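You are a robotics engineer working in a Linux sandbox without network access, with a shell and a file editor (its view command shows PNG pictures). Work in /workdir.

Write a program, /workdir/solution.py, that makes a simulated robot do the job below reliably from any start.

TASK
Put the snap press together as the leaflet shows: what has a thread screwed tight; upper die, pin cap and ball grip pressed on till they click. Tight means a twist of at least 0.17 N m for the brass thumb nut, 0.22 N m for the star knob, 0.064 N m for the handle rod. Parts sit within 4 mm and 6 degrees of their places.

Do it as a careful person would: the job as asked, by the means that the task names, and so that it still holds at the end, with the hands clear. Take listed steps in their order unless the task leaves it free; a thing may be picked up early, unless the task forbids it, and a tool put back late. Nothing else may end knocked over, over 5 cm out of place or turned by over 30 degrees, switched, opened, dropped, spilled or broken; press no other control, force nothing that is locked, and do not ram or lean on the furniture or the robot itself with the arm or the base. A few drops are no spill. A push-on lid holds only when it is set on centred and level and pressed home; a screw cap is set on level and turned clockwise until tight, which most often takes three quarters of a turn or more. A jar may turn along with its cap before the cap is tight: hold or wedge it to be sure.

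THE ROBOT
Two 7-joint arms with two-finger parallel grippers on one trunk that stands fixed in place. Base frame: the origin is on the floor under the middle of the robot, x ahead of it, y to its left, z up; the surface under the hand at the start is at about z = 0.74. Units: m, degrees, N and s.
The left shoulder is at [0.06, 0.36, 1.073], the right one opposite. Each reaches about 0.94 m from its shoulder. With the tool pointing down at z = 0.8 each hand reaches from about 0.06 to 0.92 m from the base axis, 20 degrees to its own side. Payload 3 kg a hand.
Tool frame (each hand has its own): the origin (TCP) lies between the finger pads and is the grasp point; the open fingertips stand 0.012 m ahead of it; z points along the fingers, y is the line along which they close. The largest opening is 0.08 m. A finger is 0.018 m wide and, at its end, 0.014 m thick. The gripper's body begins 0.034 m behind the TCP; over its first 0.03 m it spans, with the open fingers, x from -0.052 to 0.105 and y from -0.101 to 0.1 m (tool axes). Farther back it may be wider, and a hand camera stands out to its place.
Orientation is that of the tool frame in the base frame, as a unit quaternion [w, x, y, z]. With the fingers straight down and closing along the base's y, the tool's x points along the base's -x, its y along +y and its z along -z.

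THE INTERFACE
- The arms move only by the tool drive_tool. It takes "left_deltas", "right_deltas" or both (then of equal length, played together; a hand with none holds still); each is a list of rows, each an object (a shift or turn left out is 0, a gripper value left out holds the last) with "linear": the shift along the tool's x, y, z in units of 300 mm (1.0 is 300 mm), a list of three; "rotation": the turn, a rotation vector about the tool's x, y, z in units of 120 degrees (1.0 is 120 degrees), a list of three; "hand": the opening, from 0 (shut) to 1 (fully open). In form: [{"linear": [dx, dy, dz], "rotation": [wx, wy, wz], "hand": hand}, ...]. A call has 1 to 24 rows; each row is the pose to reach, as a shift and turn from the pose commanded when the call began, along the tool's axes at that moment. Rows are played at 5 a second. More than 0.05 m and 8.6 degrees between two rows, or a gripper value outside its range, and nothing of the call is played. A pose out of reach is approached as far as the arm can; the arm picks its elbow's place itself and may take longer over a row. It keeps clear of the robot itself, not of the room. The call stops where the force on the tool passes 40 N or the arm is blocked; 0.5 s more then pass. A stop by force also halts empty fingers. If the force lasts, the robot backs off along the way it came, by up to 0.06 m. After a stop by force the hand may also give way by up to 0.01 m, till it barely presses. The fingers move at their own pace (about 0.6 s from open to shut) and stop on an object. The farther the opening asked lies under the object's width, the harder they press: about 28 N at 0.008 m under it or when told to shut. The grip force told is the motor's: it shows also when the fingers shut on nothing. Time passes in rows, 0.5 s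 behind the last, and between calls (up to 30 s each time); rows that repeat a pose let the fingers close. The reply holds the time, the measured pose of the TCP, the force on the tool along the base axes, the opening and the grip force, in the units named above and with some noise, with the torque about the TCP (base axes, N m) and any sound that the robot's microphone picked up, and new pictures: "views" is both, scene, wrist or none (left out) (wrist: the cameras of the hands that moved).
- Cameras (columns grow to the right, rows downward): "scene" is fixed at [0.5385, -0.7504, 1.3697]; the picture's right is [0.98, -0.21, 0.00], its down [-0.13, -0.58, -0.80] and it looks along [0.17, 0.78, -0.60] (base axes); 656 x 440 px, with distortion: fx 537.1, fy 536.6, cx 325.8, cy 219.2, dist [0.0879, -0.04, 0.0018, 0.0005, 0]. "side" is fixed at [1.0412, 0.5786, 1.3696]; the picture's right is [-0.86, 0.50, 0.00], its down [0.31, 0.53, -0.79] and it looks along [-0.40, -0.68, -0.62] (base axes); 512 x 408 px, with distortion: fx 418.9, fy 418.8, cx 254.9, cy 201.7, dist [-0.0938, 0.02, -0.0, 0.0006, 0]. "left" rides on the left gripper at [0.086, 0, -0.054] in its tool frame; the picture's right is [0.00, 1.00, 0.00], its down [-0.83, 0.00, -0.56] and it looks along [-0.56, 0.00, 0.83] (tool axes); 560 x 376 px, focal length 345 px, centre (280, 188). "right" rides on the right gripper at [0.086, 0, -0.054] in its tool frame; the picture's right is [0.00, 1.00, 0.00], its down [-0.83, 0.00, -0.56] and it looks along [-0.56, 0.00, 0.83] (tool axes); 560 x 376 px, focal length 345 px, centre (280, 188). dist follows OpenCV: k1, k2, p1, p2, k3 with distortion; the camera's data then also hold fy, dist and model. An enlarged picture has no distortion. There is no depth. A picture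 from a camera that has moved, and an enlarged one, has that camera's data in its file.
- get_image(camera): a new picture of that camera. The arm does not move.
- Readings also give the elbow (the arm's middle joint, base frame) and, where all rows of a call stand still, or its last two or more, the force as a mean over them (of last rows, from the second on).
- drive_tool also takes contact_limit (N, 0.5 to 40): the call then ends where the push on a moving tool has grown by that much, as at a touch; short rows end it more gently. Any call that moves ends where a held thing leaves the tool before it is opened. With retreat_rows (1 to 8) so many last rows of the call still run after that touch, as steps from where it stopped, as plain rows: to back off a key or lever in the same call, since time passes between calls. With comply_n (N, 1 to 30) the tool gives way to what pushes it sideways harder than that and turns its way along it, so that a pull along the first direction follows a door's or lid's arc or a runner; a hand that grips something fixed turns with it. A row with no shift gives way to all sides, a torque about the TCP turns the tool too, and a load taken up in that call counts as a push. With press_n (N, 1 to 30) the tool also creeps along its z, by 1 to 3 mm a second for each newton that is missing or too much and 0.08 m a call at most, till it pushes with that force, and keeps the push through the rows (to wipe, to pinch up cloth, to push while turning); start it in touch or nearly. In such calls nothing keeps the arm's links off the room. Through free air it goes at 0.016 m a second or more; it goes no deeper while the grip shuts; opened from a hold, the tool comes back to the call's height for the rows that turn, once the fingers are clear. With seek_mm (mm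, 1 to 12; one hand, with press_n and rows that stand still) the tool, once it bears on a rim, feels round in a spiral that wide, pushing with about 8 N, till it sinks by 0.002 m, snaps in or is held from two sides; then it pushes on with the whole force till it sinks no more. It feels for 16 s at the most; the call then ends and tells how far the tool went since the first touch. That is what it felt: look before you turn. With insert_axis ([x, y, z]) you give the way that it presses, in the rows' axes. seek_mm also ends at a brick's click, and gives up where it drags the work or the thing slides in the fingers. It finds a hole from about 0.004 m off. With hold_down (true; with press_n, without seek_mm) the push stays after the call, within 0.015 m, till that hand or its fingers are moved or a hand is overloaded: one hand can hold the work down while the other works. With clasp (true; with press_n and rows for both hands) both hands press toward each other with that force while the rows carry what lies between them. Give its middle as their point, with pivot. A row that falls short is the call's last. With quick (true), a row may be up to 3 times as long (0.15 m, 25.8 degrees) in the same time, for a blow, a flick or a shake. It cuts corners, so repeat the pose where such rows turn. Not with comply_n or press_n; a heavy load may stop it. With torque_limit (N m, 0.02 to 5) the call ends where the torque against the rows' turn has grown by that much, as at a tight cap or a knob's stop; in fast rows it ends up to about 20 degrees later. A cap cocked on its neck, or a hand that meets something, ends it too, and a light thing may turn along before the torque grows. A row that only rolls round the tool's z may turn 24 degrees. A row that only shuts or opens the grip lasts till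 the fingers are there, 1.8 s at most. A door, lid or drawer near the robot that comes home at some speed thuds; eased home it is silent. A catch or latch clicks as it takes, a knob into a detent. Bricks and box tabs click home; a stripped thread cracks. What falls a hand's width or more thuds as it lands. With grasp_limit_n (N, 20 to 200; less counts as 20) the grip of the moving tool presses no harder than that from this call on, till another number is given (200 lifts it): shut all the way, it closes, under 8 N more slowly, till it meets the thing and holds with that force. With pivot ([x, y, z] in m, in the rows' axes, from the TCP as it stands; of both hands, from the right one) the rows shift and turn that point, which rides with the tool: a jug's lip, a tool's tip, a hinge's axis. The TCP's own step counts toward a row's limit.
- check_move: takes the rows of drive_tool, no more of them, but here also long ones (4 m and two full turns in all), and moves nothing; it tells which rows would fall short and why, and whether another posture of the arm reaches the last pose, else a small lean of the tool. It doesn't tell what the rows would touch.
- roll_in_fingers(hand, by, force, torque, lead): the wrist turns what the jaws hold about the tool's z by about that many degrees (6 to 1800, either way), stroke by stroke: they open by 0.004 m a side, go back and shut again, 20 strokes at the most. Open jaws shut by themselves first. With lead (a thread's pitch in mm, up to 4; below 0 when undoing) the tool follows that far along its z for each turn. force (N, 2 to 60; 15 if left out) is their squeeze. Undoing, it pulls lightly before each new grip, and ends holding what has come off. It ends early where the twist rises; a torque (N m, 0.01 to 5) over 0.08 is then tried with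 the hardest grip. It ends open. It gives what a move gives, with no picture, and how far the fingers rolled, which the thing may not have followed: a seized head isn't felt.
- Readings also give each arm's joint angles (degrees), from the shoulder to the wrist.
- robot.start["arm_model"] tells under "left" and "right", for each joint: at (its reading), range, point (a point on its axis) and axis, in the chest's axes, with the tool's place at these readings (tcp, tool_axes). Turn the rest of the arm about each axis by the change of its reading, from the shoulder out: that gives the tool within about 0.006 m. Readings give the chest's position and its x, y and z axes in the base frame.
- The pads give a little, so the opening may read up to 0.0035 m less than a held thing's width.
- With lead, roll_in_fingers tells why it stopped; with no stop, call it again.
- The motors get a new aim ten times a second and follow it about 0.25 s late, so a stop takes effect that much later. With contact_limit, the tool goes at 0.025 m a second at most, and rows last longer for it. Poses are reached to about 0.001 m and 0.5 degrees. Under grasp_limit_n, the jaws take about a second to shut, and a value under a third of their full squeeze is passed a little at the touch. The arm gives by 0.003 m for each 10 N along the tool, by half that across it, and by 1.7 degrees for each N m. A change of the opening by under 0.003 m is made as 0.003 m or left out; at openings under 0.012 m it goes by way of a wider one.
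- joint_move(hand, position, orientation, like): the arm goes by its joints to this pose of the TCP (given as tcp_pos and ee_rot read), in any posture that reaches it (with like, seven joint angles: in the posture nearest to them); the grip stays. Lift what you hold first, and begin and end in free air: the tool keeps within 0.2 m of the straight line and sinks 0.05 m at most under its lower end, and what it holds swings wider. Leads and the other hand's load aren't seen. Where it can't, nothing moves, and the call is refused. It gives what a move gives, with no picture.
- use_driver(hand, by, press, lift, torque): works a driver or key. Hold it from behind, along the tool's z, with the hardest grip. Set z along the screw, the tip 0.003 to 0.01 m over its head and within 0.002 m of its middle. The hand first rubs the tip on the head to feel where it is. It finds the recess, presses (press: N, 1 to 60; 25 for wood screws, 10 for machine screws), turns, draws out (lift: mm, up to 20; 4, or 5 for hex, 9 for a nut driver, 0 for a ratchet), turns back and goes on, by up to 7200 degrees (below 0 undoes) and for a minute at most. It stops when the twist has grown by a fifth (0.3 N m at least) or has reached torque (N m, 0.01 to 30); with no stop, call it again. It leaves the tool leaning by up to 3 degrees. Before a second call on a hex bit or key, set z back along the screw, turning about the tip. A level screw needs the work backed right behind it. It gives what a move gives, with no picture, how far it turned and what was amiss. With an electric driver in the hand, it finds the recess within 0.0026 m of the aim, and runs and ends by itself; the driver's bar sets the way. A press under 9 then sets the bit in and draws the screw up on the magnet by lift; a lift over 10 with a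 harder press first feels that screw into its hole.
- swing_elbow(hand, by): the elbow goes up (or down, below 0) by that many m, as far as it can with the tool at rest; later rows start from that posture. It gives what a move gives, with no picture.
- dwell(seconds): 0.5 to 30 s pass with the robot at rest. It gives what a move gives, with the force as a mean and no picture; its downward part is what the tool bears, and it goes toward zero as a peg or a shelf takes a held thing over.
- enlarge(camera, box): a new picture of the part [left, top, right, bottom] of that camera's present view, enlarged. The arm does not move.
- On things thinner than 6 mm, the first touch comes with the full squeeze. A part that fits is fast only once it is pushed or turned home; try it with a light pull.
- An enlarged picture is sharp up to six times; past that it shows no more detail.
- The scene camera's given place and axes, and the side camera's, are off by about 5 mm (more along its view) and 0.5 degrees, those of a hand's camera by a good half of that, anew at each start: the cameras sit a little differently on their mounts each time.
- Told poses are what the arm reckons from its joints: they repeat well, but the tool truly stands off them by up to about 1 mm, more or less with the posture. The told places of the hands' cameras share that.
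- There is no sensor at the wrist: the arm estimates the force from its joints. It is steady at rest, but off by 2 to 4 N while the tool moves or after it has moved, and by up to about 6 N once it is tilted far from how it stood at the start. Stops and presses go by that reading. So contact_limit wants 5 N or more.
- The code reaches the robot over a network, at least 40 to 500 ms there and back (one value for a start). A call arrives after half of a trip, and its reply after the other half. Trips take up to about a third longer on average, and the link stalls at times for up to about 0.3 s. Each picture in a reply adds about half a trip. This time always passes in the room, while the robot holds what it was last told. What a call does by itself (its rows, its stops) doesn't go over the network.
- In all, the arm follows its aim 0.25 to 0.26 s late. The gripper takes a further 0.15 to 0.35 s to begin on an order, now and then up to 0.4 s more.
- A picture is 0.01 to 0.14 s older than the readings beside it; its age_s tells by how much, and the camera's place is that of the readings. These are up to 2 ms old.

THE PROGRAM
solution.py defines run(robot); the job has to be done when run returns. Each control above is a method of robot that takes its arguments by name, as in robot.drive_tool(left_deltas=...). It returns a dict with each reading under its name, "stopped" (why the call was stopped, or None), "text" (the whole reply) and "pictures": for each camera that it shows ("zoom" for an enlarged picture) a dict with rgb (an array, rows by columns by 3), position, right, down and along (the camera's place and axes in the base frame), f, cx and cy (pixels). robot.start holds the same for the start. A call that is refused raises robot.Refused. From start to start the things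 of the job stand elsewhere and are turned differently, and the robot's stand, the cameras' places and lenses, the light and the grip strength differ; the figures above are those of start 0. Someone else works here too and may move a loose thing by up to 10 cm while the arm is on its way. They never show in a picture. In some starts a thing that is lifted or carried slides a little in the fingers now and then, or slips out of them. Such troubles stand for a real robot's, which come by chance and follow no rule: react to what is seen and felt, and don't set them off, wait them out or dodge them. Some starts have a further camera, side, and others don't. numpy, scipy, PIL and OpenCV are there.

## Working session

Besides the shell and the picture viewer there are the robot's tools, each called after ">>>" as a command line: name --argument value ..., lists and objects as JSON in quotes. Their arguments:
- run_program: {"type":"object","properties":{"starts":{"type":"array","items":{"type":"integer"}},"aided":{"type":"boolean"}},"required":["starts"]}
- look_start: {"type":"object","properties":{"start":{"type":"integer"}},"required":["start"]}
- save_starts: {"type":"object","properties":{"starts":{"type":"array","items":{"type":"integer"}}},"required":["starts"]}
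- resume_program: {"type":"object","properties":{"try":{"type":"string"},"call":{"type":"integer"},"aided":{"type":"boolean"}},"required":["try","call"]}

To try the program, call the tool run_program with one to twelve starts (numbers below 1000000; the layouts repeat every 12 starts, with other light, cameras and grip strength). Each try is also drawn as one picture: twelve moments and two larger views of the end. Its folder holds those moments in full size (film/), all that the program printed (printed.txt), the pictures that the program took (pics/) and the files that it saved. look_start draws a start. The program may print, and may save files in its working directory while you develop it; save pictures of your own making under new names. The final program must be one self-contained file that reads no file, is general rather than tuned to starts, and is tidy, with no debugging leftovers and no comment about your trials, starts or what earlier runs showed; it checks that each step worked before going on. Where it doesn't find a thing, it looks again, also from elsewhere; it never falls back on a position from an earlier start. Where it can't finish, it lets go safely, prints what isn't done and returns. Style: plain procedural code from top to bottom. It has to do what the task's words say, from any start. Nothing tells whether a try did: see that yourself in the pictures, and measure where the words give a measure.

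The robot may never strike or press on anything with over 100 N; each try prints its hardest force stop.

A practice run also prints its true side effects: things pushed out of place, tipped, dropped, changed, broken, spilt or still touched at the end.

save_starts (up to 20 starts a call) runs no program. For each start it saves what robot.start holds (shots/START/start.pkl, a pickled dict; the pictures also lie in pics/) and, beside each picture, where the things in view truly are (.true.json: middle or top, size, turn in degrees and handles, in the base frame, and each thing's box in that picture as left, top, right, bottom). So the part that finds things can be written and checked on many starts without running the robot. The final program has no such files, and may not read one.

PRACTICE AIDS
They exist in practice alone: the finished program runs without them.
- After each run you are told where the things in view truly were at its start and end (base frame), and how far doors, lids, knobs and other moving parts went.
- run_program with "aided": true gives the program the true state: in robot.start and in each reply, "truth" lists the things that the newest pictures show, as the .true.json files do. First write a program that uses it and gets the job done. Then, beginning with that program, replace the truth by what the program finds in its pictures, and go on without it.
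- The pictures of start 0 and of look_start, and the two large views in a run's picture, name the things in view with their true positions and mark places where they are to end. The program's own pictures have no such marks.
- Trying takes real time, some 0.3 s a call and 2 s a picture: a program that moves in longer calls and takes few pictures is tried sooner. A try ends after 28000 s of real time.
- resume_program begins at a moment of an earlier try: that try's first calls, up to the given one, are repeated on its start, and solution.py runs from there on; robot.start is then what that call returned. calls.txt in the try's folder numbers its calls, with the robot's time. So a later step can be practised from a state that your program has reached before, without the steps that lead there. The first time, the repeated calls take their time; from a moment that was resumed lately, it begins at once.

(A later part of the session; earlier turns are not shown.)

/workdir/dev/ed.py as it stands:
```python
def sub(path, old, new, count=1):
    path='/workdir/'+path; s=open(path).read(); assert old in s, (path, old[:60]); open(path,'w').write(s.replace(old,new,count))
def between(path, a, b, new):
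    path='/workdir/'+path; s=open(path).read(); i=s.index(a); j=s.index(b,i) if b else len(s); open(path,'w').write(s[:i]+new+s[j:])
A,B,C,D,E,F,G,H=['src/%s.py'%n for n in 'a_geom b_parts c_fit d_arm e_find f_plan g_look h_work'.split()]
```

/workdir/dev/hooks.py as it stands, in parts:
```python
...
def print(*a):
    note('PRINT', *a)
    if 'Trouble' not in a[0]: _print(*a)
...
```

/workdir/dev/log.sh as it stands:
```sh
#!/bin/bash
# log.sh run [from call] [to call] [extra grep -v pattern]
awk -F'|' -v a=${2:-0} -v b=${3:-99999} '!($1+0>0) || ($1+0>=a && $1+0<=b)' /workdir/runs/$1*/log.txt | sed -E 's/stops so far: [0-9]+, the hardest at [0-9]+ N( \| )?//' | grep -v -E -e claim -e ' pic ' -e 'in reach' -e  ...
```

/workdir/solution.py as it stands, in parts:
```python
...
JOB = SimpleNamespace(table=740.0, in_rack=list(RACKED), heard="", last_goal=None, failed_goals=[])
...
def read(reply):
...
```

View /workdir/pics/m1.png

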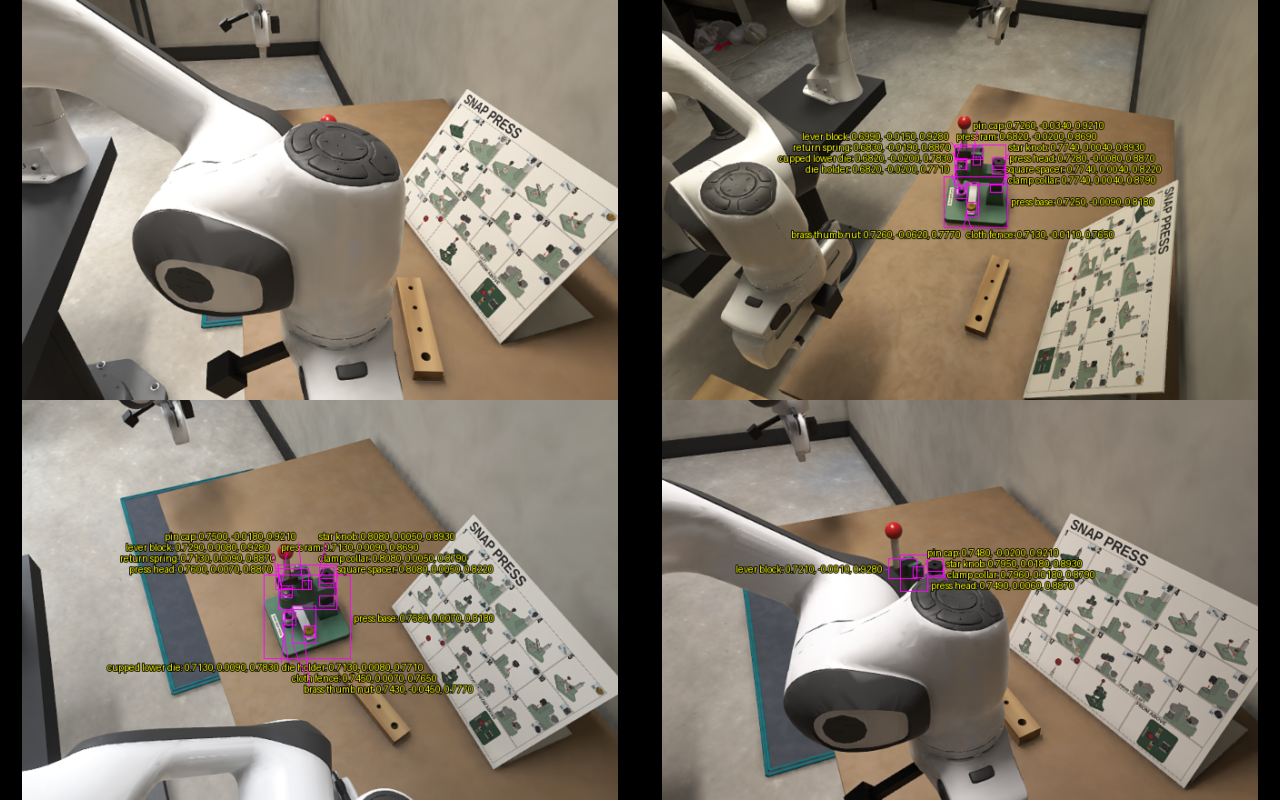

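```bash
cd /workdir && grep -A22 "TROUBLE it found" runs/045_start157/log.txt | grep -v "\^\^" | cut -c1-150 | head -24; dev/log.sh 045_start163 684 725 | sed 's/  */ /g' | cut -c1-130 | grep -v "drive_tool"; sed -n 150,192p src/f_plan.py
```

```text
562|1033 TROUBLE it found no way there; nothing moved Traceback (most recent call last):
  File "solution.py", line 2091, in attempt
    step(*arguments)
  File "solution.py", line 2187, in install
    _install(name, regrip); save(name)
  File "solution.py", line 2083, in install
    put_on(name, regrip)
  File "solution.py", line 2044, in put_on
    home, way = line_up(hand)
  File "solution.py", line 1933, in line_up
    travel(hand, tool, way + aside)
  File "solution.py", line 1072, in travel
    raise_elbow(hand)
  File "solution.py", line 1049, in raise_elbow
    read(JOB.robot.joint_move(hand=hand, position=position, orientation=orientation, like=joints.tolist()))
  File "solution.py", line 2171, in call
686|1197 take lever 0.81 [605.81 251.17 739.88 0. 0. -22.11] [ 0.3 -0.03 -0.12 0. 0. 0.24]
687|1198 close_in 30 [0.16 0.69 0.57] [ 0.22 -0.04 -0.15] [ 0.7 -0.1 1.9]
688|1200 close_in 4 [ 0.06 -0.11 0.77] [ 0.22 -0.04 -0.15] [0.1 0.4 1.6]
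689|1201 close_in 0 [-0.04 -0.01 0.17] [ 0.22 -0.04 -0.15] [0.6 0.2 0.9]
690|1202 gripped 15.80 16 [ 0.4 -1.3 2.5]
691|1204 seating lever [ 0. -0. -1.] [-1. 0.06 -0. ]
696|1214 press base 0.69 [ 1.69 1.23 -0.04] [-0.18 0.17 0.34]
696|1214 press head 0.66 [ 0.05 -0.05 -0.1 ] [0. 0. 0.64]
696|1214 grip 0.87 [-0. -0.33 -0.39 -0.11 0.28 0.03]
697|1216 close_in 31.50 [0.38 0.11 0.21] [-0.22 0.4 -0.29] [ 0.4 -0.4 -1.2]
698|1217 close_in 26.50 [0.38 0.11 0.11] [-0. 0.05 0.17] [ 0. -1. -1.2]
699|1218 slide [ 0.58 -0.09 22.11] [-0.3 -0.6 0. ]
700|1221 slide [ 0.28 -0.59 6.11] [ 0.2 0.1 -1.4]
702|1225 slide [-0.42 0.41 24.81] [-1.1 -1.3 1.7]
704|1227 slide [ 2.18 0.41 25.01] [-1.3 0.4 4.8]
705|1229 slide [0.48 0.11 6.31] [-0.7 -1.6 -1.3]
707|1233 slide [ 0.68 1.41 24.61] [-1.3 0.1 4.7]
708|1234 slide [ 0.88 1.11 24.61] [0. 0. 2.]
710|1237 slide [ 0.48 -0.99 24.71] [-2.5 -0.8 4.8]
711|1238 slide [ 0.78 -1.19 24.71] [ 0.1 -0.5 1.3]
711|1238 TROUBLE the lever does not go in 
714|1242 PLAN lever 33.92 ((left None 16.80 True))
714|1242 seating lever [ 0. -0. -1.] [-1. 0.04 -0. ]
718|1244 press base 0.71 [-0.03 -0.42 -0.16] [-0.12 0.14 0. ]
718|1244 press head 0.68 [-0.01 -0.04 -0.03] [0. 0. 0.3]
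718|1244 grip 0.87 [ 0.13 0.02 0.03 0.05 -0.42 -0.1 ]
719|1246 close_in 31.50 [0.19 0.33 0.17] [0.17 0.08 0.09] [ 0.5 -1.1 -1.9]
720|1247 close_in 26.50 [0.39 0.33 0.37] [0.17 0.08 0.09] [ 0.9 -0.3 -1. ]
721|1248 slide [ 0.49 0.23 21.87] [ 0.1 -0.7 -0.5]
722|1250 slide [0.09 0.33 2.77] [ 0.6 -1.9 -0.8]
723|1252 slide [0.09 0.23 0.37] [ 1.2 -0.8 0.1]
        return space(b) > least and (norm(stride[:3, 3]) + 2 * norm(rotvec(stride)) < max(6, space(a) + space(b))
                                     or is_free(a, middle, least) and is_free(middle, b, least))

    queue, before = [(0.0, 0.0, 0.0, start, start)] if space(end) > 0.5 else [], {}
    while queue and end not in before:
        rank, cost, unpaid, node, last = heapq.heappop(queue)
        if node in before or not is_free(last, node, min(space(last), space(end), 7) - 0.5):
            continue
        squeeze = unpaid * (8 * ramp(space(node), comfort, 4) ** 2 + 20 * ramp(space(node), 4, 0))
        if squeeze:
            heapq.heappush(queue, (rank + squeeze, cost + squeeze, 0.0, node, last))
            continue
        before[node] = last
        for change in itertools.product((0, 1), (-3, -1, 0, 1, 3), (-1, 0, 1)):
            new = tuple(a + b for a, b in zip(node, change))
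            if new not in before and new[0] <= end[0] and 0 <= new[2] <= 4 and pose_at(new)[2, 3] < ceiling:
                length = np.hypot(change[0], 0.3 * change[1]) + 0.6 * abs(change[2])
                drop, awkward = tolls(new)
                total = cost + length * (1 + awkward) + drop * (change[0] + 0.6 * abs(change[2]))
                left = (2.5 if arm.holds else 1.5) * (end[0] - new[0]) + 0.3 * abs(end[1] - new[1]) + 0.8 * abs(new[2])
                heapq.heappush(queue, (total + left, total, length, new, node))
    if end not in before:
        raise Trouble(f"the {hand} hand has no clear way")
    nodes = [end]
    while nodes[0] != start:
        nodes.insert(0, before[nodes[0]])
    note("~~route", len(before), space.cache_info().misses, [(*n, round(space(n))) for n in nodes])
    return [pose_at(node) for node in nodes[1:]]


def raise_elbow(hand):
    """Undoes the sideways sag of the elbow, which would grow from move to move; the tool stays where it is."""
    arm = ARMS[hand]
    present, upright = np.array(arm.joints), upright_joints(hand, arm.aim)
    sag = abs(upright - present).max()
    if 12 < sag < 75 and upright[5] > 15 and abs(upright[4]) < 160 and abs(upright[6] + 45) < 156:
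        position = ((arm.aim[:3, 3] - arm.bias) / 1000).tolist()
        orientation = np.roll(Rotation.from_matrix(arm.aim[:3, :3]).as_quat(), 1).tolist()
        for joints in np.linspace(present, upright, int(sag / 15) + 2)[1:]:
            read(JOB.robot.joint_move(hand=hand, position=position, orientation=orientation, like=joints.tolist()))
    note("elbow", hand, present.round(), upright.round(), np.round(arm.joints) if sag > 12 else "")
```

```bash
cd /workdir && cat dev/final.sh; dev/final.sh /tmp/final.py; python3 dev/unused.py; python3 -m pyflakes /tmp/final.py 2>&1 | head; wc /tmp/final.py; grep -n -i "note(\|TRUTH\|traceback\|open(\|pickle\|start [0-9]\|trial\|debug\|todo" /tmp/final.py; sed -n 1,30p /tmp/final.py; grep -n "#" /tmp/final.py | sed 's/.*# /# /' | cut -c1-130 | grep -v -- "-----"
```

```text
#!/bin/bash
cd /workdir; cat src/*.py | grep -v -E '^\s*note\(' > ${1:-solution.py}; python3 -m py_compile ${1:-solution.py}
undefined set()
python3.13: No module named pyflakes
  2096  13286 101577 /tmp/final.py
"""Assembles the hand snap press in the order of its leaflet.

Lengths are in mm, angles in degrees, poses are 4 x 4 matrices in the robot's base frame.
Parts are found by fitting their drawn outlines to the pictures of the hand cameras.
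"""
import functools
import heapq
import itertools
from types import SimpleNamespace

import cv2
import numpy as np
from scipy.spatial import ConvexHull
from scipy.spatial.transform import Rotation

# ---------------------------------------------------------------- poses

X, Y, Z = np.eye(3)


def shift(x=0.0, y=0.0, z=0.0):
    pose = np.eye(4)
    pose[:3, 3] = x, y, z
    return pose


def turn(x=0.0, y=0.0, z=0.0):
    pose = np.eye(4)
    pose[:3, :3] = cv2.Rodrigues(np.radians([x, y, z]))[0]
    return pose
# A shape is a union of convex pieces, plus rims (of holes) drawn on their faces.
# neither buried nor a flush seam
# Each part's frame: origin in the end that goes in first, z pointing out of its seat, x toward the press's back.
# on the base
# the head on the base; the pivot in the head
# the least turn after which a part fits again
# and after which a thing looks the same
# these show less of their drawn outline
# how a part may land
# how these stand in the rack
# The hand in its tool frame; the finger is the +y one, shut.
# The forearm: origin in the wrist, z toward the elbow, y along the wrist's hinge toward the side that bulges.
# where it is told to be on the tool
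# hand -> the camera's true pose in its told one
# hand -> readings, and the commanded pose as aim
# name -> where the thing was last seen or put
# what belongs to the press by now
# what has clicked or is tight
# what has to be looked for again
# it gave way
# these look much the same either way round
# it cannot bend up
# Where each part goes: what carries it, its pose on that, and how far it goes in.
# turns, N m
# short of the seat when first let go
# Where each part may be gripped: the middle of the pads in the part's frame, the width there, the part's turn
# under a hand that closes along its y, and where the hand comes from (0 is the part's top, 180 its foot).
# These only serve to bring a part nearer or to turn it over.
# links take long to price, so that waits until they come up
# the pull also turns the press
# that way the fingertip slips off
# keeps the pads' edges from being taken for the part's
# a small part's distance does not show
# a grip that fails may move it
# it may roll
# the arm gives a little
# under the head the part would be out of the camera's sight
# with the ram lifted, the fingers pass well over the lower die
# until it is known to be tight
# before the column's parts get in the way
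```

```bash
cd /workdir && cat src/e_find.py
```

```text
# ---------------------------------------------------------------- finding things

LARGE = ("leaflet", "base", "rack", "head", "fence")


def bodies(*but):
    """Every known thing but the named ones, as (shape, pose)."""
    held = {arm.holds: arm.pose @ arm.grip for arm in ARMS.values() if arm.holds}
    return [(SHAPES[name], pose) for name, pose in {**POSES, **held}.items() if name not in but]


def calibrate(hand, views):
    """Finds how the camera sits on its mount from where its own fingers show."""
    sights = [(SimpleNamespace(**{**vars(view), "blockers": []}), view.tool, fingers(np.eye(4), view.width), [])
              for view in views if view.hand == hand]
    MOUNT[hand] = np.eye(4)
    fits = [fit(sights, shift(*(depth * CAMERA[:3, 2])), [2.5, 2.5, 2.5, 0.25, 0.08, 0.25], pivot=(0, 0, 0))
            for depth in (-12, -6, 0, 6, 12)]
    error, seen = max(fits, key=lambda found: found[1])
    if seen < 0.5:
        raise Trouble(f"the {hand} camera does not show its fingers")
    MOUNT[hand] = inv(CAMERA) @ inv(error) @ CAMERA


def level_camera(hand, views):
    """Turns the camera a little about its fingers, until it sees the press stand upright."""
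    tilts, weights = [np.zeros(3)], [100 ** 2]
    for view in [view for view in views if view.hand == hand]:
        sights = sights_of("base", [view])
        found = fit(sights, POSES["base"], [3, 3, 2, 0.7, 0.7, 0.7])
        found = fit(sights, found[0], [1, 1, 1, 0.4, 0.4, 0.4])
        tilts.append(rotvec(swing(found[0][:3, 2], Z)) @ view.tool[:3, :3])
        weights.append(max(0, evidence(sights, found)) ** 2)
    note("level", hand, np.array(tilts).round(2).tolist(), np.sqrt(weights))
    MOUNT[hand] = inv(CAMERA) @ turn(*np.average(tilts, 0, weights)) @ CAMERA @ MOUNT[hand]


def tone_maps(view):
    """How well each pixel suits each material, judged against the table's colour."""
    colour = np.log(cv2.GaussianBlur(view.image, (0, 0), 1) + 8)
    warm = colour[..., 0] - colour[..., 2]
    colour -= np.median(colour[warm > np.percentile(warm, 40)], axis=0)
    light, red, blue = colour.mean(2), colour[..., 0] - colour[..., 1], colour[..., 2] - colour[..., 1]
    grey, glare = ramp(np.minimum(-red, blue), 0.04, 0.12), ramp(light, 0.4, 0.65)
    maps = {"green": ramp(-red - np.abs(blue), 0.12, 0.28) * (1 - glare), "red": ramp(red, 0.25, 0.5),
            "wood": ramp(-blue, 0.02, 0.1), "paper": grey * ramp(light, -0.2, 0.2),
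            "ground": ramp(np.maximum(abs(red), abs(blue - 0.03) + 0.03), 0.16, 0.09)}
    maps["brass"] = np.maximum(ramp(-blue, 0.12, 0.4), 0.6 * glare)
    plain = (1 - maps["green"]) * (1 - maps["red"]) * ramp(blue, -0.35, -0.15)
    edgy = ramp(cv2.GaussianBlur(norm(view.field), (0, 0), 3), 0.15, 0.5)
    maps["steel"] = plain * np.maximum(grey, 0.7 * edgy) * ramp(light, -1.2, -0.7)
    maps["black"] = plain * np.maximum(ramp(-light, 0.45, 0.9), grey * ramp(light, 1.2, -0.5))
    return maps


def uncovered(view, covering):
    """1 where the picture shows none of the bodies."""
    mask = np.ones(view.image.shape[:2], np.float32)
    for shape, pose in covering:
        for corners in shape.corners:
            points = apply(pose, corners)
            if apply(inv(view.told), points)[:, 2].min() > 20:
                cv2.fillConvexPoly(mask, cv2.convexHull(project(view, points).round().astype(np.int32)), 0)
    return cv2.erode(mask, np.ones((5, 5)))


def probes(name, rest):
    """Points inside a thing that rests in this pose, and points on the table round it."""
    shape = SHAPES[name]
    corners = apply(rest, np.vstack(shape.corners))
    cloud = np.random.default_rng(0).uniform(corners.min(0) - (16, 16, 0), corners.max(0) + (16, 16, 0), (20000, 3))
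    depth, count = depth_outside(shape, apply(inv(rest), cloud)), int(30 + shape.radius / 2)
    return cloud[depth < 0][:count], cloud[(depth > 8) & (depth < 16) & (cloud[:, 2] < 10)][:30]


def tone_share(tone, spots, views):
    """For each row of points, the share that has this tone, of those that are in sight."""
    layers = (np.dstack([view.tones[tone] * view.free, view.free]).astype(np.float32) for view in views)
    suits, count = sum(sample(layer, project(view, spots)).mean(1) for view, layer in zip(views, layers)).T
    return suits / (count + 0.25)


def riders(name):
    """The thing and the parts that go along with it."""
    return FITTED if name == "base" else [name] + JOB.in_rack * (name == "rack")


def members_of(name):
    """The shapes of the thing and of its riders, with their poses on it."""
    carried = [(SHAPES[part], RACKED[part] if name == "rack" else inv(POSES[name]) @ POSES[part])
               for part in riders(name)[1:]]
    return [(SHAPES[name], np.eye(4)), *carried]


def sights_of(name, views, frame=np.eye(4)):
    return [(view, frame, members_of(name), bodies(*riders(name))) for view in views]


def set_pose(name, pose):
    POSES.update({part: pose @ local for part, (_, local) in zip(riders(name), members_of(name))})


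def lowest(shape, pose):
    return min((corners @ pose[2, :3]).min() for corners in shape.corners) + pose[2, 3]


def ground(name, points):
    """The height of what the thing would rest on at each point: the table, the press's plate or the rack."""
    height = np.full(points.shape[:-1], JOB.table)
    for support, top in ("base", 19.8), ("rack", 25.8):
        if support in POSES and name not in LARGE[:3]:
            local = apply(inv(POSES[support]), points)[..., :2]
            height = np.where((abs(local) < SHAPES[support].high[:2]).all(-1), JOB.table + top, height)
    return height


def grounded(name, pose):
    return shift(z=ground(name, apply(pose, SHAPES[name].middle)) - lowest(SHAPES[name], pose)) @ pose


def rests(name):
    """The ways in which the thing can lie on a level face, with its middle over the origin."""
    tips = [turn(x=tip) if name in ("head", "lever") else turn(y=tip) for tip in TIPPED.get(name, [0])]
    return [placed(tip, [*-apply(tip, SHAPES[name].middle)[:2], -lowest(SHAPES[name], tip)]) for tip in tips]


def levelled(name, pose):
    """Of the poses in which the part looks the same, the one that is most upright and has its y most nearly level."""
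    if name in ("fence", "spacer", "collar", "spring") and pose[2, 2] < 0:
        pose = pose @ shift(z=SHAPES[name].low[2] + SHAPES[name].high[2]) @ turn(y=180)
    spin = np.degrees(np.arctan2(-pose[2, 1], 1e-6 - pose[2, 0]))
    return pose @ turn(z=spin - wrap(spin, PERIODS.get(name, 0.01)))


def period_of(name, pose):
    """The least turn about the vertical after which the thing looks the same; 1 for any turn."""
    return PERIODS.get(name, 1) if abs(pose[2, 2]) > 0.99 else 360


def candidates(name, rest, views):
    """The likeliest poses of a thing that rests that way up, each with its merit."""
    shape, clouds = SHAPES[name], probes(name, rest)

    def tone_score(yaw, positions):
        inside, around = (positions[:, None] + apply(turn(z=yaw), cloud) for cloud in clouds)
        return tone_share(shape.tones[0], inside, views) * (0.2 + 0.8 * tone_share("ground", around, views))

    ends = (0, 180) if name in ("rack", "lever") else (0,)      # these look much the same either way round
    period = period_of(name, rest) / len(ends)
    step = np.clip(shape.radius / 6, 4, 16)
    grid = np.mgrid[450:1100:step, -620:620:step, 0:1].reshape(3, -1).T
    grid[:, 2] = ground(name, grid)
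    core = (grid + (0, 0, min(apply(rest, shape.corners[0])[:, 2].mean(), 20)))[:, None]
    hint = np.concatenate([tone_share(shape.tones[0], part, views) for part in np.array_split(core, 4)])
    grid = grid[np.argsort(-hint)[:np.clip((hint > 0.2).sum(), 1, 2500)]]
    yaws = np.arange(0, period, 15.0) if name != "leaflet" else np.arange(-42.0, 43, 6)
    scores = np.array([tone_score(yaw, grid) for yaw in yaws])
    sights = sights_of(name, views)
    found, floor = [], max(0.1, 0.3 * scores.max())
    while len(found) < len(ends) * (4 if name in LARGE else 6) and scores.max() > floor:
        k, spot = np.unravel_index(scores.argmax(), scores.shape)
        alike = (abs(wrap(yaws - yaws[k], period)) < 50)[:, None]
        scores[alike & (norm(grid - grid[spot]) < max(15, 0.5 * shape.radius))] = 0
        rough, _ = fit(sights, shift(*grid[spot]) @ turn(z=yaws[k]) @ rest, [step, step, 1, 0, 0, 9 * (period > 1)])
        for end in ends:
            start = rough @ inv(rest) @ turn(z=end) @ rest
            pose, seen = fit(sights, start, [step / 2, step / 2, 1.5, 0, 0, 3 * (period > 1)])
            stand = pose @ inv(rest)
            tone = tone_score(yaw_of(stand), stand[None, :3, 3])[0]
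            found.append((seen * tone ** (0.2 if name == "rack" else 0.5), name, grounded(name, pose)))
    return found


def evidence(sights, found, chance=0.3):
    """The length of outline that a fit explains, beyond the share that edges would match by chance."""
    pose, seen = found
    return (seen - chance) * sum(len(outline(view, members[0][0], pose, others, 5000)[0])
                                 for view, _, members, others in sights)


def tumble(name, sights, guesses):
    """The best fit of a part that may lean on other things, by drawing poses ever closer round the best ones."""
    shape, draw, best = SHAPES[name], np.random.default_rng(0), []
    for width, count in (1, 120), (0.45, 50), (0.2, 20):
        for pose in itertools.islice(itertools.cycle(guesses), count):
            step, middle = draw.normal(size=6) * width * draw.uniform(0.2, 1.3), apply(pose, shape.middle)
            start = shift(*(middle + step[:3] * shape.radius / 4)) @ turn(*(35 * step[3:])) @ shift(*-middle) @ pose
            if width == 1:
                start = grounded(name, start)
                while not gap([(shape, shift(z=3) @ start)], bodies(name), 1):
                    start = shift(z=4) @ start
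            found = fit(sights, start, np.repeat([3 + shape.radius / 8, 12], 3) * np.sqrt(width))
            best.append((evidence(sights, found, 0.15), found))
        best = sorted(best, key=lambda rated: -rated[0])[:5]
        guesses = [pose for _, (pose, _) in best]
    return best[0][1]


def has_its_tone(name, pose, views):
    """Tells if enough of the thing would be in sight at that pose, and in its own colour."""
    inside, total = probes(name, pose)[0], 0
    for view in views:
        shown = ~hidden(inside, view.told[:3, 3], view.blockers + bodies(*riders(name)))
        total += (sample(view.tones[SHAPES[name].tones[0]], project(view, inside)[None])[0] * shown).mean()
    note("tone", name, total)
    return total > 0.7


def detect(names, views):
    """Finds the named things, large and clear ones first; where several claim a spot, the best fit gets it."""
    for view in views:
        view.tones = tone_maps(view)
    large_first = [([name], 0.38 if name == "rack" else 0.25) for name in LARGE]
    for batch, least in large_first + [(names, 0.45), (names, 0.38), (names, 0.3)]:
        for view in views:
            view.free = uncovered(view, view.blockers + bodies())
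        claims = [claim for name in batch if name in names and name not in {*POSES, *JOB.in_rack}
                  for claim in candidates(name, LAID_OUT[name], views)]
        for merit, name, pose in sorted(claims, key=lambda claim: -claim[0]):
            core = apply(pose, SHAPES[name].corners[0].mean(0))
            taken = any(depth_outside(shape, apply(inv(other), core)) < 6 for shape, other in bodies())
            note("claim", name, round(merit, 2), pose[:2, 3], round(yaw_of(pose)), taken)
            if name not in POSES and merit > least and not taken:
                set_pose(name, pose)
```

```bash
cd /workdir && dev/final.sh && cp solution.py final_v5.py && tail -32 solution.py | head -5
```

```text
# ---------------------------------------------------------------- the job

def assemble():
```

>>> run_program --starts '[200,201,202,203]'

```text
start 200: the program ran to its end; ended at 2180 s after 1189 calls; force stops 0; side effects: none; picture: runs/046_start200/film.png
truly, at the start (base frame, m): press base middle [0.778, -0.018, 0.818], turned -93.0 degrees; die holder middle [0.637, -0.04, 0.75], turned -79.0 degrees; cupped lower die middle [0.855, -0.186, 0.767], turned -112.0 degrees; cloth fence middle [0.568, -0.261, 0.745], turned -103.0 degrees; square spacer middle [0.905, 0.129, 0.757], turned -63.0 degrees; press head middle [0.738, 0.156, 0.787], turned -100.0 degrees; clamp collar middle [0.908, 0.244, 0.744], turned -81.0 degrees; return spring middle [0.851, 0.271, 0.752], turned -76.0 degrees; press ram middle [0.668, 0.257, 0.78], turned -89.0 degrees; lever block middle [0.571, 0.218, 0.758], turned -92.0 degrees; pivot pin middle [0.822, -0.27, 0.772], turned -112.0 degrees; brass thumb nut middle [0.575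, -0.094, 0.747], turned -75.0 degrees; brass thumb nut middle [0.647, -0.169, 0.747], turned -52.0 degrees; star knob middle [0.796, 0.354, 0.75], turned -124.0 degrees; brass upper die middle [0.838, -0.228, 0.769], turned -112.0 degrees; pin cap middle [0.701, -0.262, 0.747], turned -121.0 degrees
truly, at the end (base frame, m): press base middle [0.754, -0.011, 0.818], turned -92.0 degrees; die holder middle [0.71, -0.009, 0.771], turned -101.0 degrees; cupped lower die middle [0.71, -0.01, 0.783], turned -85.0 degrees; cloth fence middle [0.742, -0.011, 0.765], turned -92.0 degrees; square spacer middle [0.804, -0.013, 0.822], turned -3.0 degrees; press head middle [0.757, -0.01, 0.887], turned -94.0 degrees; clamp collar middle [0.804, -0.013, 0.879], turned 140.0 degrees; return spring middle [0.71, -0.008, 0.887], turned -37.0 degrees; press ram middle [0.71, -0.008, 0.869], turned 36.0 degrees; lever block middle [0.727, -0.008, 0.928], turned -95.0 degrees; pivot pin middle [0.748, -0.01, 0.921], turned -2.0 degrees; brass thumb nut middle [0.739, -0.062, 0.777], turned -91.0 degrees; brass thumb nut middle [0.743, 0.041, 0.777], turned 14.0 degrees; star knob middle [0.804, -0.013, 0.893], turned -160.0 degrees; brass upper die middle [0.71, -0.008, 0.826], turned -45.0 degrees; pin cap middle [0.747, -0.035, 0.921], turned 176.0 degrees
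Trouble: the second nut does not go in.
Trouble: the collar does not show in its place.
Trouble: the spring slipped out of the fingers.
Trouble: the upper die slipped out of the fingers.
Trouble: the cap is not where it was.
The snap press is put together.

start 201: the program ran to its end; ended at 1805 s after 1077 calls; force stops 0; side effects: none; picture: runs/046_start201/film.png
truly, at the start (base frame, m): press base middle [0.806, 0.129, 0.818], turned -89.0 degrees; die holder middle [0.791, -0.085, 0.75], turned -70.0 degrees; cupped lower die middle [0.86, -0.102, 0.767], turned -92.0 degrees; cloth fence middle [0.593, -0.167, 0.745], turned -105.0 degrees; square spacer middle [0.854, 0.245, 0.757], turned -87.0 degrees; press head middle [0.625, 0.177, 0.787], turned -80.0 degrees; clamp collar middle [0.932, 0.232, 0.744], turned -111.0 degrees; return spring middle [0.842, 0.302, 0.752], turned -120.0 degrees; press ram middle [0.661, 0.323, 0.78], turned -122.0 degrees; lever block middle [0.634, 0.249, 0.758], turned -63.0 degrees; pivot pin middle [0.857, -0.192, 0.772], turned -92.0 degrees; brass thumb nut middle [0.68, -0.033, 0.747], turned -72.0 degrees; brass thumb nut middle [0.711, -0.175, 0.747], turned -85.0 degrees; star knob middle [0.694, 0.443, 0.75], turned -73.0 degrees; brass upper die middle [0.859, -0.147, 0.769], turned -92.0 degrees; pin cap middle [0.766, -0.197, 0.747], turned -110.0 degrees
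truly, at the end (base frame, m): press base middle [0.805, 0.13, 0.818], turned -88.0 degrees; die holder middle [0.761, 0.129, 0.771], turned 6.0 degrees; cupped lower die middle [0.761, 0.129, 0.783], turned -73.0 degrees; cloth fence middle [0.793, 0.129, 0.765], turned -89.0 degrees; square spacer middle [0.856, 0.131, 0.822], turned 1.0 degrees; press head middle [0.808, 0.131, 0.887], turned -90.0 degrees; clamp collar middle [0.856, 0.131, 0.879], turned -43.0 degrees; return spring middle [0.761, 0.131, 0.887], turned -90.0 degrees; press ram middle [0.76, 0.131, 0.869], turned 168.0 degrees; lever block middle [0.778, 0.131, 0.928], turned -90.0 degrees; pivot pin middle [0.8, 0.131, 0.921], turned 0.0 degrees; brass thumb nut middle [0.791, 0.181, 0.777], turned -9.0 degrees; brass thumb nut middle [0.794, 0.078, 0.777], turned -22.0 degrees; star knob middle [0.855, 0.131, 0.893], turned -123.0 degrees; brass upper die middle [0.76, 0.131, 0.826], turned -15.0 degrees; pin cap middle [0.8, 0.106, 0.921], turned -180.0 degrees
Trouble: the spacer is not where it was.
Trouble: the collar does not show in its place.
Trouble: the grip on the pin failed.
The snap press is put together.

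start 202: the program ran to its end; ended at 1553 s after 892 calls; force stops 0; side effects: none; picture: runs/046_start202/film.png
truly, at the start (base frame, m): press base middle [0.761, -0.024, 0.818], turned -87.0 degrees; die holder middle [0.715, -0.179, 0.75], turned -73.0 degrees; cupped lower die middle [0.837, -0.222, 0.767], turned -106.0 degrees; cloth fence middle [0.562, -0.094, 0.745], turned -86.0 degrees; square spacer middle [0.898, 0.108, 0.757], turned -53.0 degrees; press head middle [0.688, 0.139, 0.787], turned -94.0 degrees; clamp collar middle [0.839, 0.105, 0.744], turned -101.0 degrees; return spring middle [0.806, 0.271, 0.752], turned -104.0 degrees; press ram middle [0.684, 0.21, 0.78], turned -128.0 degrees; lever block middle [0.625, 0.284, 0.758], turned -86.0 degrees; pivot pin middle [0.812, -0.308, 0.772], turned -106.0 degrees; brass thumb nut middle [0.63, -0.165, 0.747], turned -73.0 degrees; brass thumb nut middle [0.59, -0.223, 0.747], turned -119.0 degrees; star knob middle [0.863, 0.197, 0.75], turned -94.0 degrees; brass upper die middle [0.825, -0.265, 0.769], turned -106.0 degrees; pin cap middle [0.652, -0.28, 0.747], turned -64.0 degrees
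truly, at the end (base frame, m): press base middle [0.761, -0.024, 0.818], turned -88.0 degrees; die holder middle [0.716, -0.026, 0.771], turned -77.0 degrees; cupped lower die middle [0.716, -0.025, 0.783], turned -103.0 degrees; cloth fence middle [0.748, -0.025, 0.765], turned -88.0 degrees; square spacer middle [0.811, -0.022, 0.822], turned 2.0 degrees; press head middle [0.763, -0.023, 0.887], turned -88.0 degrees; clamp collar middle [0.811, -0.022, 0.879], turned -175.0 degrees; return spring middle [0.716, -0.025, 0.887], turned -65.0 degrees; press ram middle [0.716, -0.025, 0.869], turned 79.0 degrees; lever block middle [0.733, -0.024, 0.928], turned -89.0 degrees; pivot pin middle [0.754, -0.023, 0.921], turned 2.0 degrees; brass thumb nut middle [0.75, -0.076, 0.777], turned -58.0 degrees; brass thumb nut middle [0.746, 0.028, 0.777], turned -39.0 degrees; star knob middle [0.811, -0.022, 0.893], turned 30.0 degrees; brass upper die middle [0.716, -0.025, 0.826], turned -29.0 degrees; pin cap middle [0.755, -0.049, 0.922], turned -177.0 degrees
Trouble: the grip on the spacer failed.
Trouble: the collar does not show in its place.
Trouble: the spring is not where it was.
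The snap press is put together.

start 203: the program ran to its end; ended at 1867 s after 1065 calls; force stops 0; side effects: none; picture: runs/046_start203/film.png
truly, at the start (base frame, m): press base middle [0.748, 0.006, 0.818], turned -74.0 degrees; die holder middle [0.74, -0.143, 0.75], turned -105.0 degrees; cupped lower die middle [0.819, -0.169, 0.767], turned -84.0 degrees; cloth fence middle [0.561, -0.184, 0.745], turned -89.0 degrees; square spacer middle [0.925, 0.145, 0.757], turned -110.0 degrees; press head middle [0.666, 0.174, 0.787], turned -91.0 degrees; clamp collar middle [0.878, 0.268, 0.744], turned -68.0 degrees; return spring middle [0.837, 0.192, 0.752], turned -89.0 degrees; press ram middle [0.695, 0.328, 0.78], turned -105.0 degrees; lever block middle [0.638, 0.27, 0.758], turned -75.0 degrees; pivot pin middle [0.828, -0.258, 0.772], turned -84.0 degrees; brass thumb nut middle [0.604, -0.054, 0.747], turned -103.0 degrees; brass thumb nut middle [0.646, -0.137, 0.747], turned -107.0 degrees; star knob middle [0.776, 0.182, 0.75], turned -98.0 degrees; brass upper die middle [0.823, -0.214, 0.769], turned -84.0 degrees; pin cap middle [0.766, -0.326, 0.747], turned -100.0 degrees
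truly, at the end (base frame, m): press base middle [0.747, 0.006, 0.818], turned -74.0 degrees; die holder middle [0.704, -0.006, 0.771], turned -94.0 degrees; cupped lower die middle [0.704, -0.006, 0.783], turned -64.0 degrees; cloth fence middle [0.736, 0.002, 0.765], turned -75.0 degrees; square spacer middle [0.796, 0.019, 0.822], turned 16.0 degrees; press head middle [0.75, 0.006, 0.887], turned -74.0 degrees; clamp collar middle [0.796, 0.019, 0.879], turned -37.0 degrees; return spring middle [0.705, -0.007, 0.887], turned -58.0 degrees; press ram middle [0.705, -0.007, 0.869], turned 83.0 degrees; lever block middle [0.721, -0.002, 0.928], turned -75.0 degrees; pivot pin middle [0.741, 0.004, 0.921], turned -165.0 degrees; brass thumb nut middle [0.749, -0.048, 0.777], turned -87.0 degrees; brass thumb nut middle [0.721, 0.052, 0.777], turned -14.0 degrees; star knob middle [0.796, 0.019, 0.893], turned 51.0 degrees; brass upper die middle [0.705, -0.007, 0.826], turned -46.0 degrees; pin cap middle [0.748, -0.021, 0.922], turned -164.0 degrees
Trouble: the collar does not show in its place.
Trouble: it found no way there; nothing moved.
Trouble: the upper die does not click.
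Trouble: the right arm did not get where it was sent.
Trouble: the upper die does not go in.
The snap press is put together.
```

```bash
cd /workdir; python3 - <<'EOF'
import cv2,numpy as np,glob
ims=[]
for s in (200,201,202,203):
    f=sorted(glob.glob('/workdir/runs/046_start%d/pics/*.png'%s),key=lambda p:int(p.split('/')[-1].split('_')[0]))
    print([x.split('/')[-1] for x in f[-7:]],len(f))
    w=[x for x in f if 'zoom' not in x][-1]
    ims.append(cv2.imread(w)[::-1,::-1])
cv2.imwrite('/workdir/pics/m1.png',np.vstack([np.hstack(ims[:2]),np.hstack(ims[2:])]))
EOF
awk -F'|' '$1>=548 && $1<=600' runs/045_start157/log.txt | grep "elbow\|seating\|TROUBLE\|hold" | sed 's/  */ /g' | cut -c1-220; sed -n 1,75p src/f_plan.py
```

```text
['1243_right.png', '1244_zoom.png', '1248_right.png', '1249_zoom.png', '1250_zoom.png', '1251_zoom.png', '1252_zoom.png'] 168
['1128_right.png', '1129_zoom.png', '1132_right.png', '1133_zoom.png', '1134_zoom.png', '1135_zoom.png', '1136_zoom.png'] 135
['942_right.png', '943_zoom.png', '946_right.png', '947_zoom.png', '948_zoom.png', '949_zoom.png', '950_zoom.png'] 122
['1118_right.png', '1119_zoom.png', '1122_right.png', '1123_zoom.png', '1124_zoom.png', '1125_zoom.png', '1126_zoom.png'] 125
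549|1015 elbow left [ -5. 12. -11. 118. 4. 49. -18.] [-16. 12. 0. 117. 0. 50. -16.] 
549|1015 seating upper die [ 0.97 -0.08 -0.24] [ 0.24 -0.02 0.97]
551|1021 elbow right [ 29. 36. -7. 117. 38. 26. 11.] [ 22. 36. 0. 117. 30. 24. 16.] 
555|1026 elbow right [ 40. 39. -14. 114. 13. 23. 1.] [ 24. 38. 0. 113. -9. 23. 16.] [ 24. 38. -0. 114. -9. 22. 16.]
557|1028 elbow right [ 37. 38. -14. 121. -30. 5. 8.] [ 24. 37. 0. 121. -69. 11. 43.] [ 37. 38. -14. 121. -30. 5. 8.]
562|1033 TROUBLE it found no way there; nothing moved Traceback (most recent call last):
564|1035 seating upper die [ 0.56 0.8 -0.24] [0.14 0.2 0.97]
566|1040 elbow right [ 39. 38. -15. 122. -30. 4. 10.] [ 25. 36. 0. 122. -70. 11. 45.] [ 39. 38. -15. 122. -30. 4. 10.]
568|1042 elbow right [ 30. 37. -5. 119. -19. 13. 12.] [ 25. 37. 0. 118. -28. 15. 20.] 
570|1045 elbow right [ 23. 36. 3. 120. 6. 18. 32.] [ 27. 35. 0. 119. 11. 19. 29.] 
572|1047 elbow right [ 7. 37. 22. 128. 24. -3. 35.] [ 28. 35. 0. 127. 103. 10. -36.] [ 7. 37. 22. 128. 24. -3. 35.]
574|1052 elbow right [-45. 99. 60. 121. -32. -27. 107.] [ 20. 41. 0. 119. 139. 60. 14.] [-45. 99. 60. 121. -32. -27. 107.]
576|1054 elbow right [-41. 99. 63. 116. -29. -25. 106.] [ 20. 42. 0. 113. 138. 56. 17.] [-41. 99. 63. 116. -29. -25. 106.]
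576|1054 hold ram 0 [-0. -0. -1.] [ 0.91 0.42 -0. ]
580|1062 elbow left [ 15. 42. 22. 79. -16. 62. -115.] [ 31. 39. 0. 79. 0. 62. -124.] [ 32. 39. -0. 80. 0. 61. -124.]


# ---------------------------------------------------------------- planning moves

UPPER_ARM, LOWER_ARM, WRIST_OFFSET, HAND_LENGTH = 327, 393, 88, 207


def corner_angle(side, other_side, opposite):
    """A triangle's angle in radians."""
    return np.arccos(min(1, (side ** 2 + other_side ** 2 - opposite ** 2) / (2 * side * other_side)))


def posture(hand, tool, lift=0.5):
    """The mm of reach to spare, the wrist's bend, its roll from the middle of its range, and the forearm's pose.

    The arm picks its elbow's place itself, so the forearm's slope is only known as a share, lift, of the steepest.
    """
    along, flange = tool[:3, 2], apply(tool, -HAND_LENGTH * Z)
    back = unit(ARMS[hand].shoulder - flange)
    for _ in range(3):
        wrist = flange + WRIST_OFFSET * unit(back - along * (back @ along))
        span, line = norm(ARMS[hand].shoulder - wrist), unit(ARMS[hand].shoulder - wrist)
        slope = lift * (0.2 + corner_angle(span, LOWER_ARM, UPPER_ARM))
        back = np.cos(slope) * line + np.sin(slope) * unit(Z - line * line[2])
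    x, y, z = -back @ tool[:3, :3]
    hinge = SIDE[hand] * unit(tool[:3, :3] @ (-y, x, 0))
    forearm = shift(*wrist)
    forearm[:3, :3] = np.c_[cross(hinge, back), hinge, back]
    level = unit(cross(Z, back))
    bend = np.arccos(z) if along @ cross(back, level) < 0 else np.arcsin(abs(along @ level))    # it cannot bend up
    roll = wrap(np.degrees(np.arctan2(-SIDE[hand] * y, -x)) + 45)
    return UPPER_ARM + LOWER_ARM - 2 - span, np.degrees(bend), roll, forearm


def upright_joints(hand, tool):
    """The joint angles that reach the tool's pose with the elbow straight above the line from shoulder to wrist."""
    _, _, roll, forearm = posture(hand, tool, lift=1)
    hinge, back, wrist = forearm[:3, 1:].T
    reach = wrist - ARMS[hand].shoulder
    level, span = unit(cross(reach, Z)) * SIDE[hand], norm(reach)
    heading = -SIDE[hand] * np.degrees(np.arctan2(reach[1], reach[0]))
    pitch = angle_between(Z, reach) - np.degrees(corner_angle(span, UPPER_ARM, LOWER_ARM)) - 14.6
    twist = SIDE[hand] * np.degrees(np.arctan2(cross(level, hinge) @ back, level @ hinge))
    return np.array([heading, pitch, 0, angle_between(-Z, back) - pitch, twist, angle_between(-back, tool[:3, 2]),
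                     roll - 45])


def strain(hand, *tools):
    """How awkward the worst of these poses is for the arm; infinite where one is out of reach."""
    spare, bend, roll = np.array([posture(hand, tool)[:3] for tool in tools]).T
    spare, bend, roll = spare.min(), bend.min(), abs(roll).max()
    if spare < 0 or bend < 10 or roll > 152:
        return np.inf
    flange = min(apply(tool, -HAND_LENGTH * Z)[2] for tool in tools) - JOB.table
    failures = sum(who == hand and norm(goal[:3, 3] - tools[0][:3, 3]) < 25 and norm(rotvec(inv(goal) @ tools[0])) < 28
                   for who, goal in JOB.failed_goals)
    return (40 * ramp(spare, 22, 0) + 30 * ramp(bend, 35, 10) + 15 * ramp(roll, 115, 152) + roll / 40
            + 60 * ramp(flange, 105, 50) + 30 * failures)


def hand_at(tool, opening):
    return [(HAND, tool), *fingers(tool, opening)]


def room(mine, things, limit):
    """How far these bodies are from the things and from the table, up to a limit."""
    return gap(mine, things, min(limit, *(lowest(*body) - JOB.table for body in mine)))


def elbow_room(hand, tool, things):
    return room([(FOREARM, posture(hand, tool, lift)[3]) for lift in (0.6, 1)], things, 35)


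def crowding(hand, tool, way, opening, things):
    """The cost of what is near the arm at that pose and on its straight way out; infinite if they touch."""
```

View /workdir/pics/m1.png

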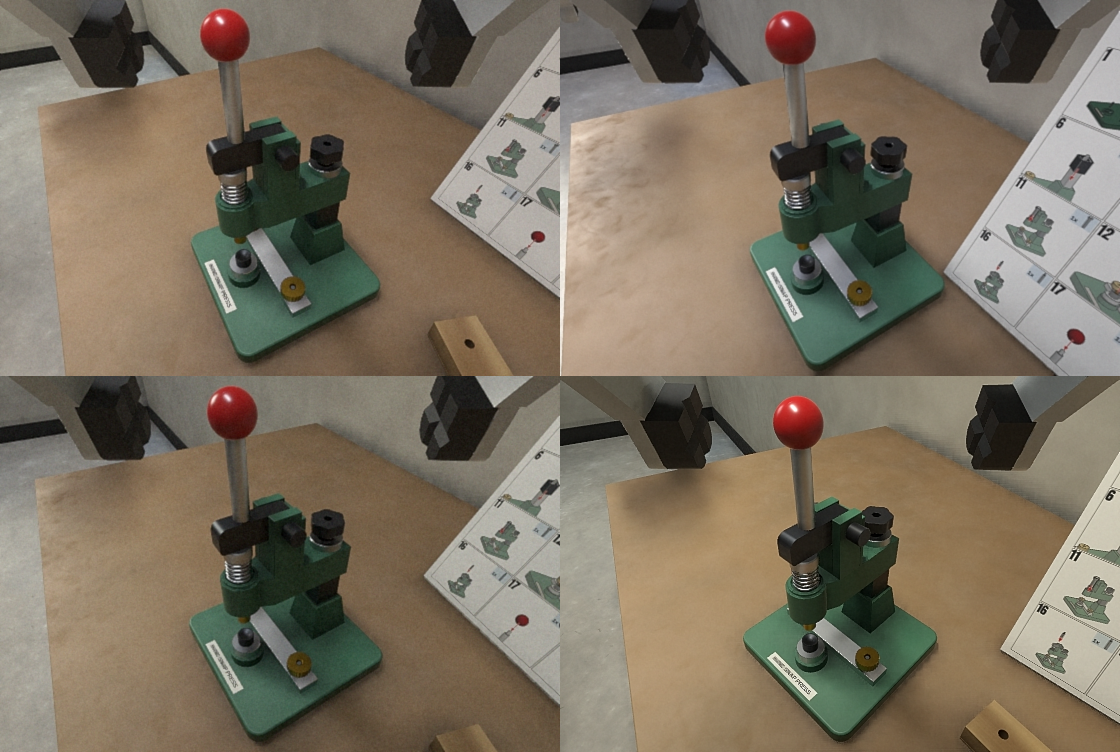

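```bash
cd /workdir && cat > /tmp/e4.py <<'EOF'
exec(open('dev/ed.py').read())
sub(F,'''        for joints in np.linspace(present, upright, int(sag / 15) + 2)[1:]:
            read(JOB.robot.joint_move(hand=hand, position=position, orientation=orientation, like=joints.tolist()))
''','''        for joints in np.linspace(present, upright, int(sag / 15) + 2)[1:].tolist():
            try:
                read(JOB.robot.joint_move(hand=hand, position=position, orientation=orientation, like=joints))
            except JOB.robot.Refused:       # the rest of the sag is left for the next stop
                break
''')
EOF
python3 /tmp/e4.py; dev/final.sh && cp solution.py final_v6.py && rm -rf src_v6 && cp -r src src_v6 && diff final_v5.py final_v6.py
```

```text
1043,1044c1043,1047
<         for joints in np.linspace(present, upright, int(sag / 15) + 2)[1:]:
<             read(JOB.robot.joint_move(hand=hand, position=position, orientation=orientation, like=joints.tolist()))
---
>         for joints in np.linspace(present, upright, int(sag / 15) + 2)[1:].tolist():
>             try:
>                 read(JOB.robot.joint_move(hand=hand, position=position, orientation=orientation, like=joints))
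>             except JOB.robot.Refused:       # the rest of the sag is left for the next stop
>                 break
```

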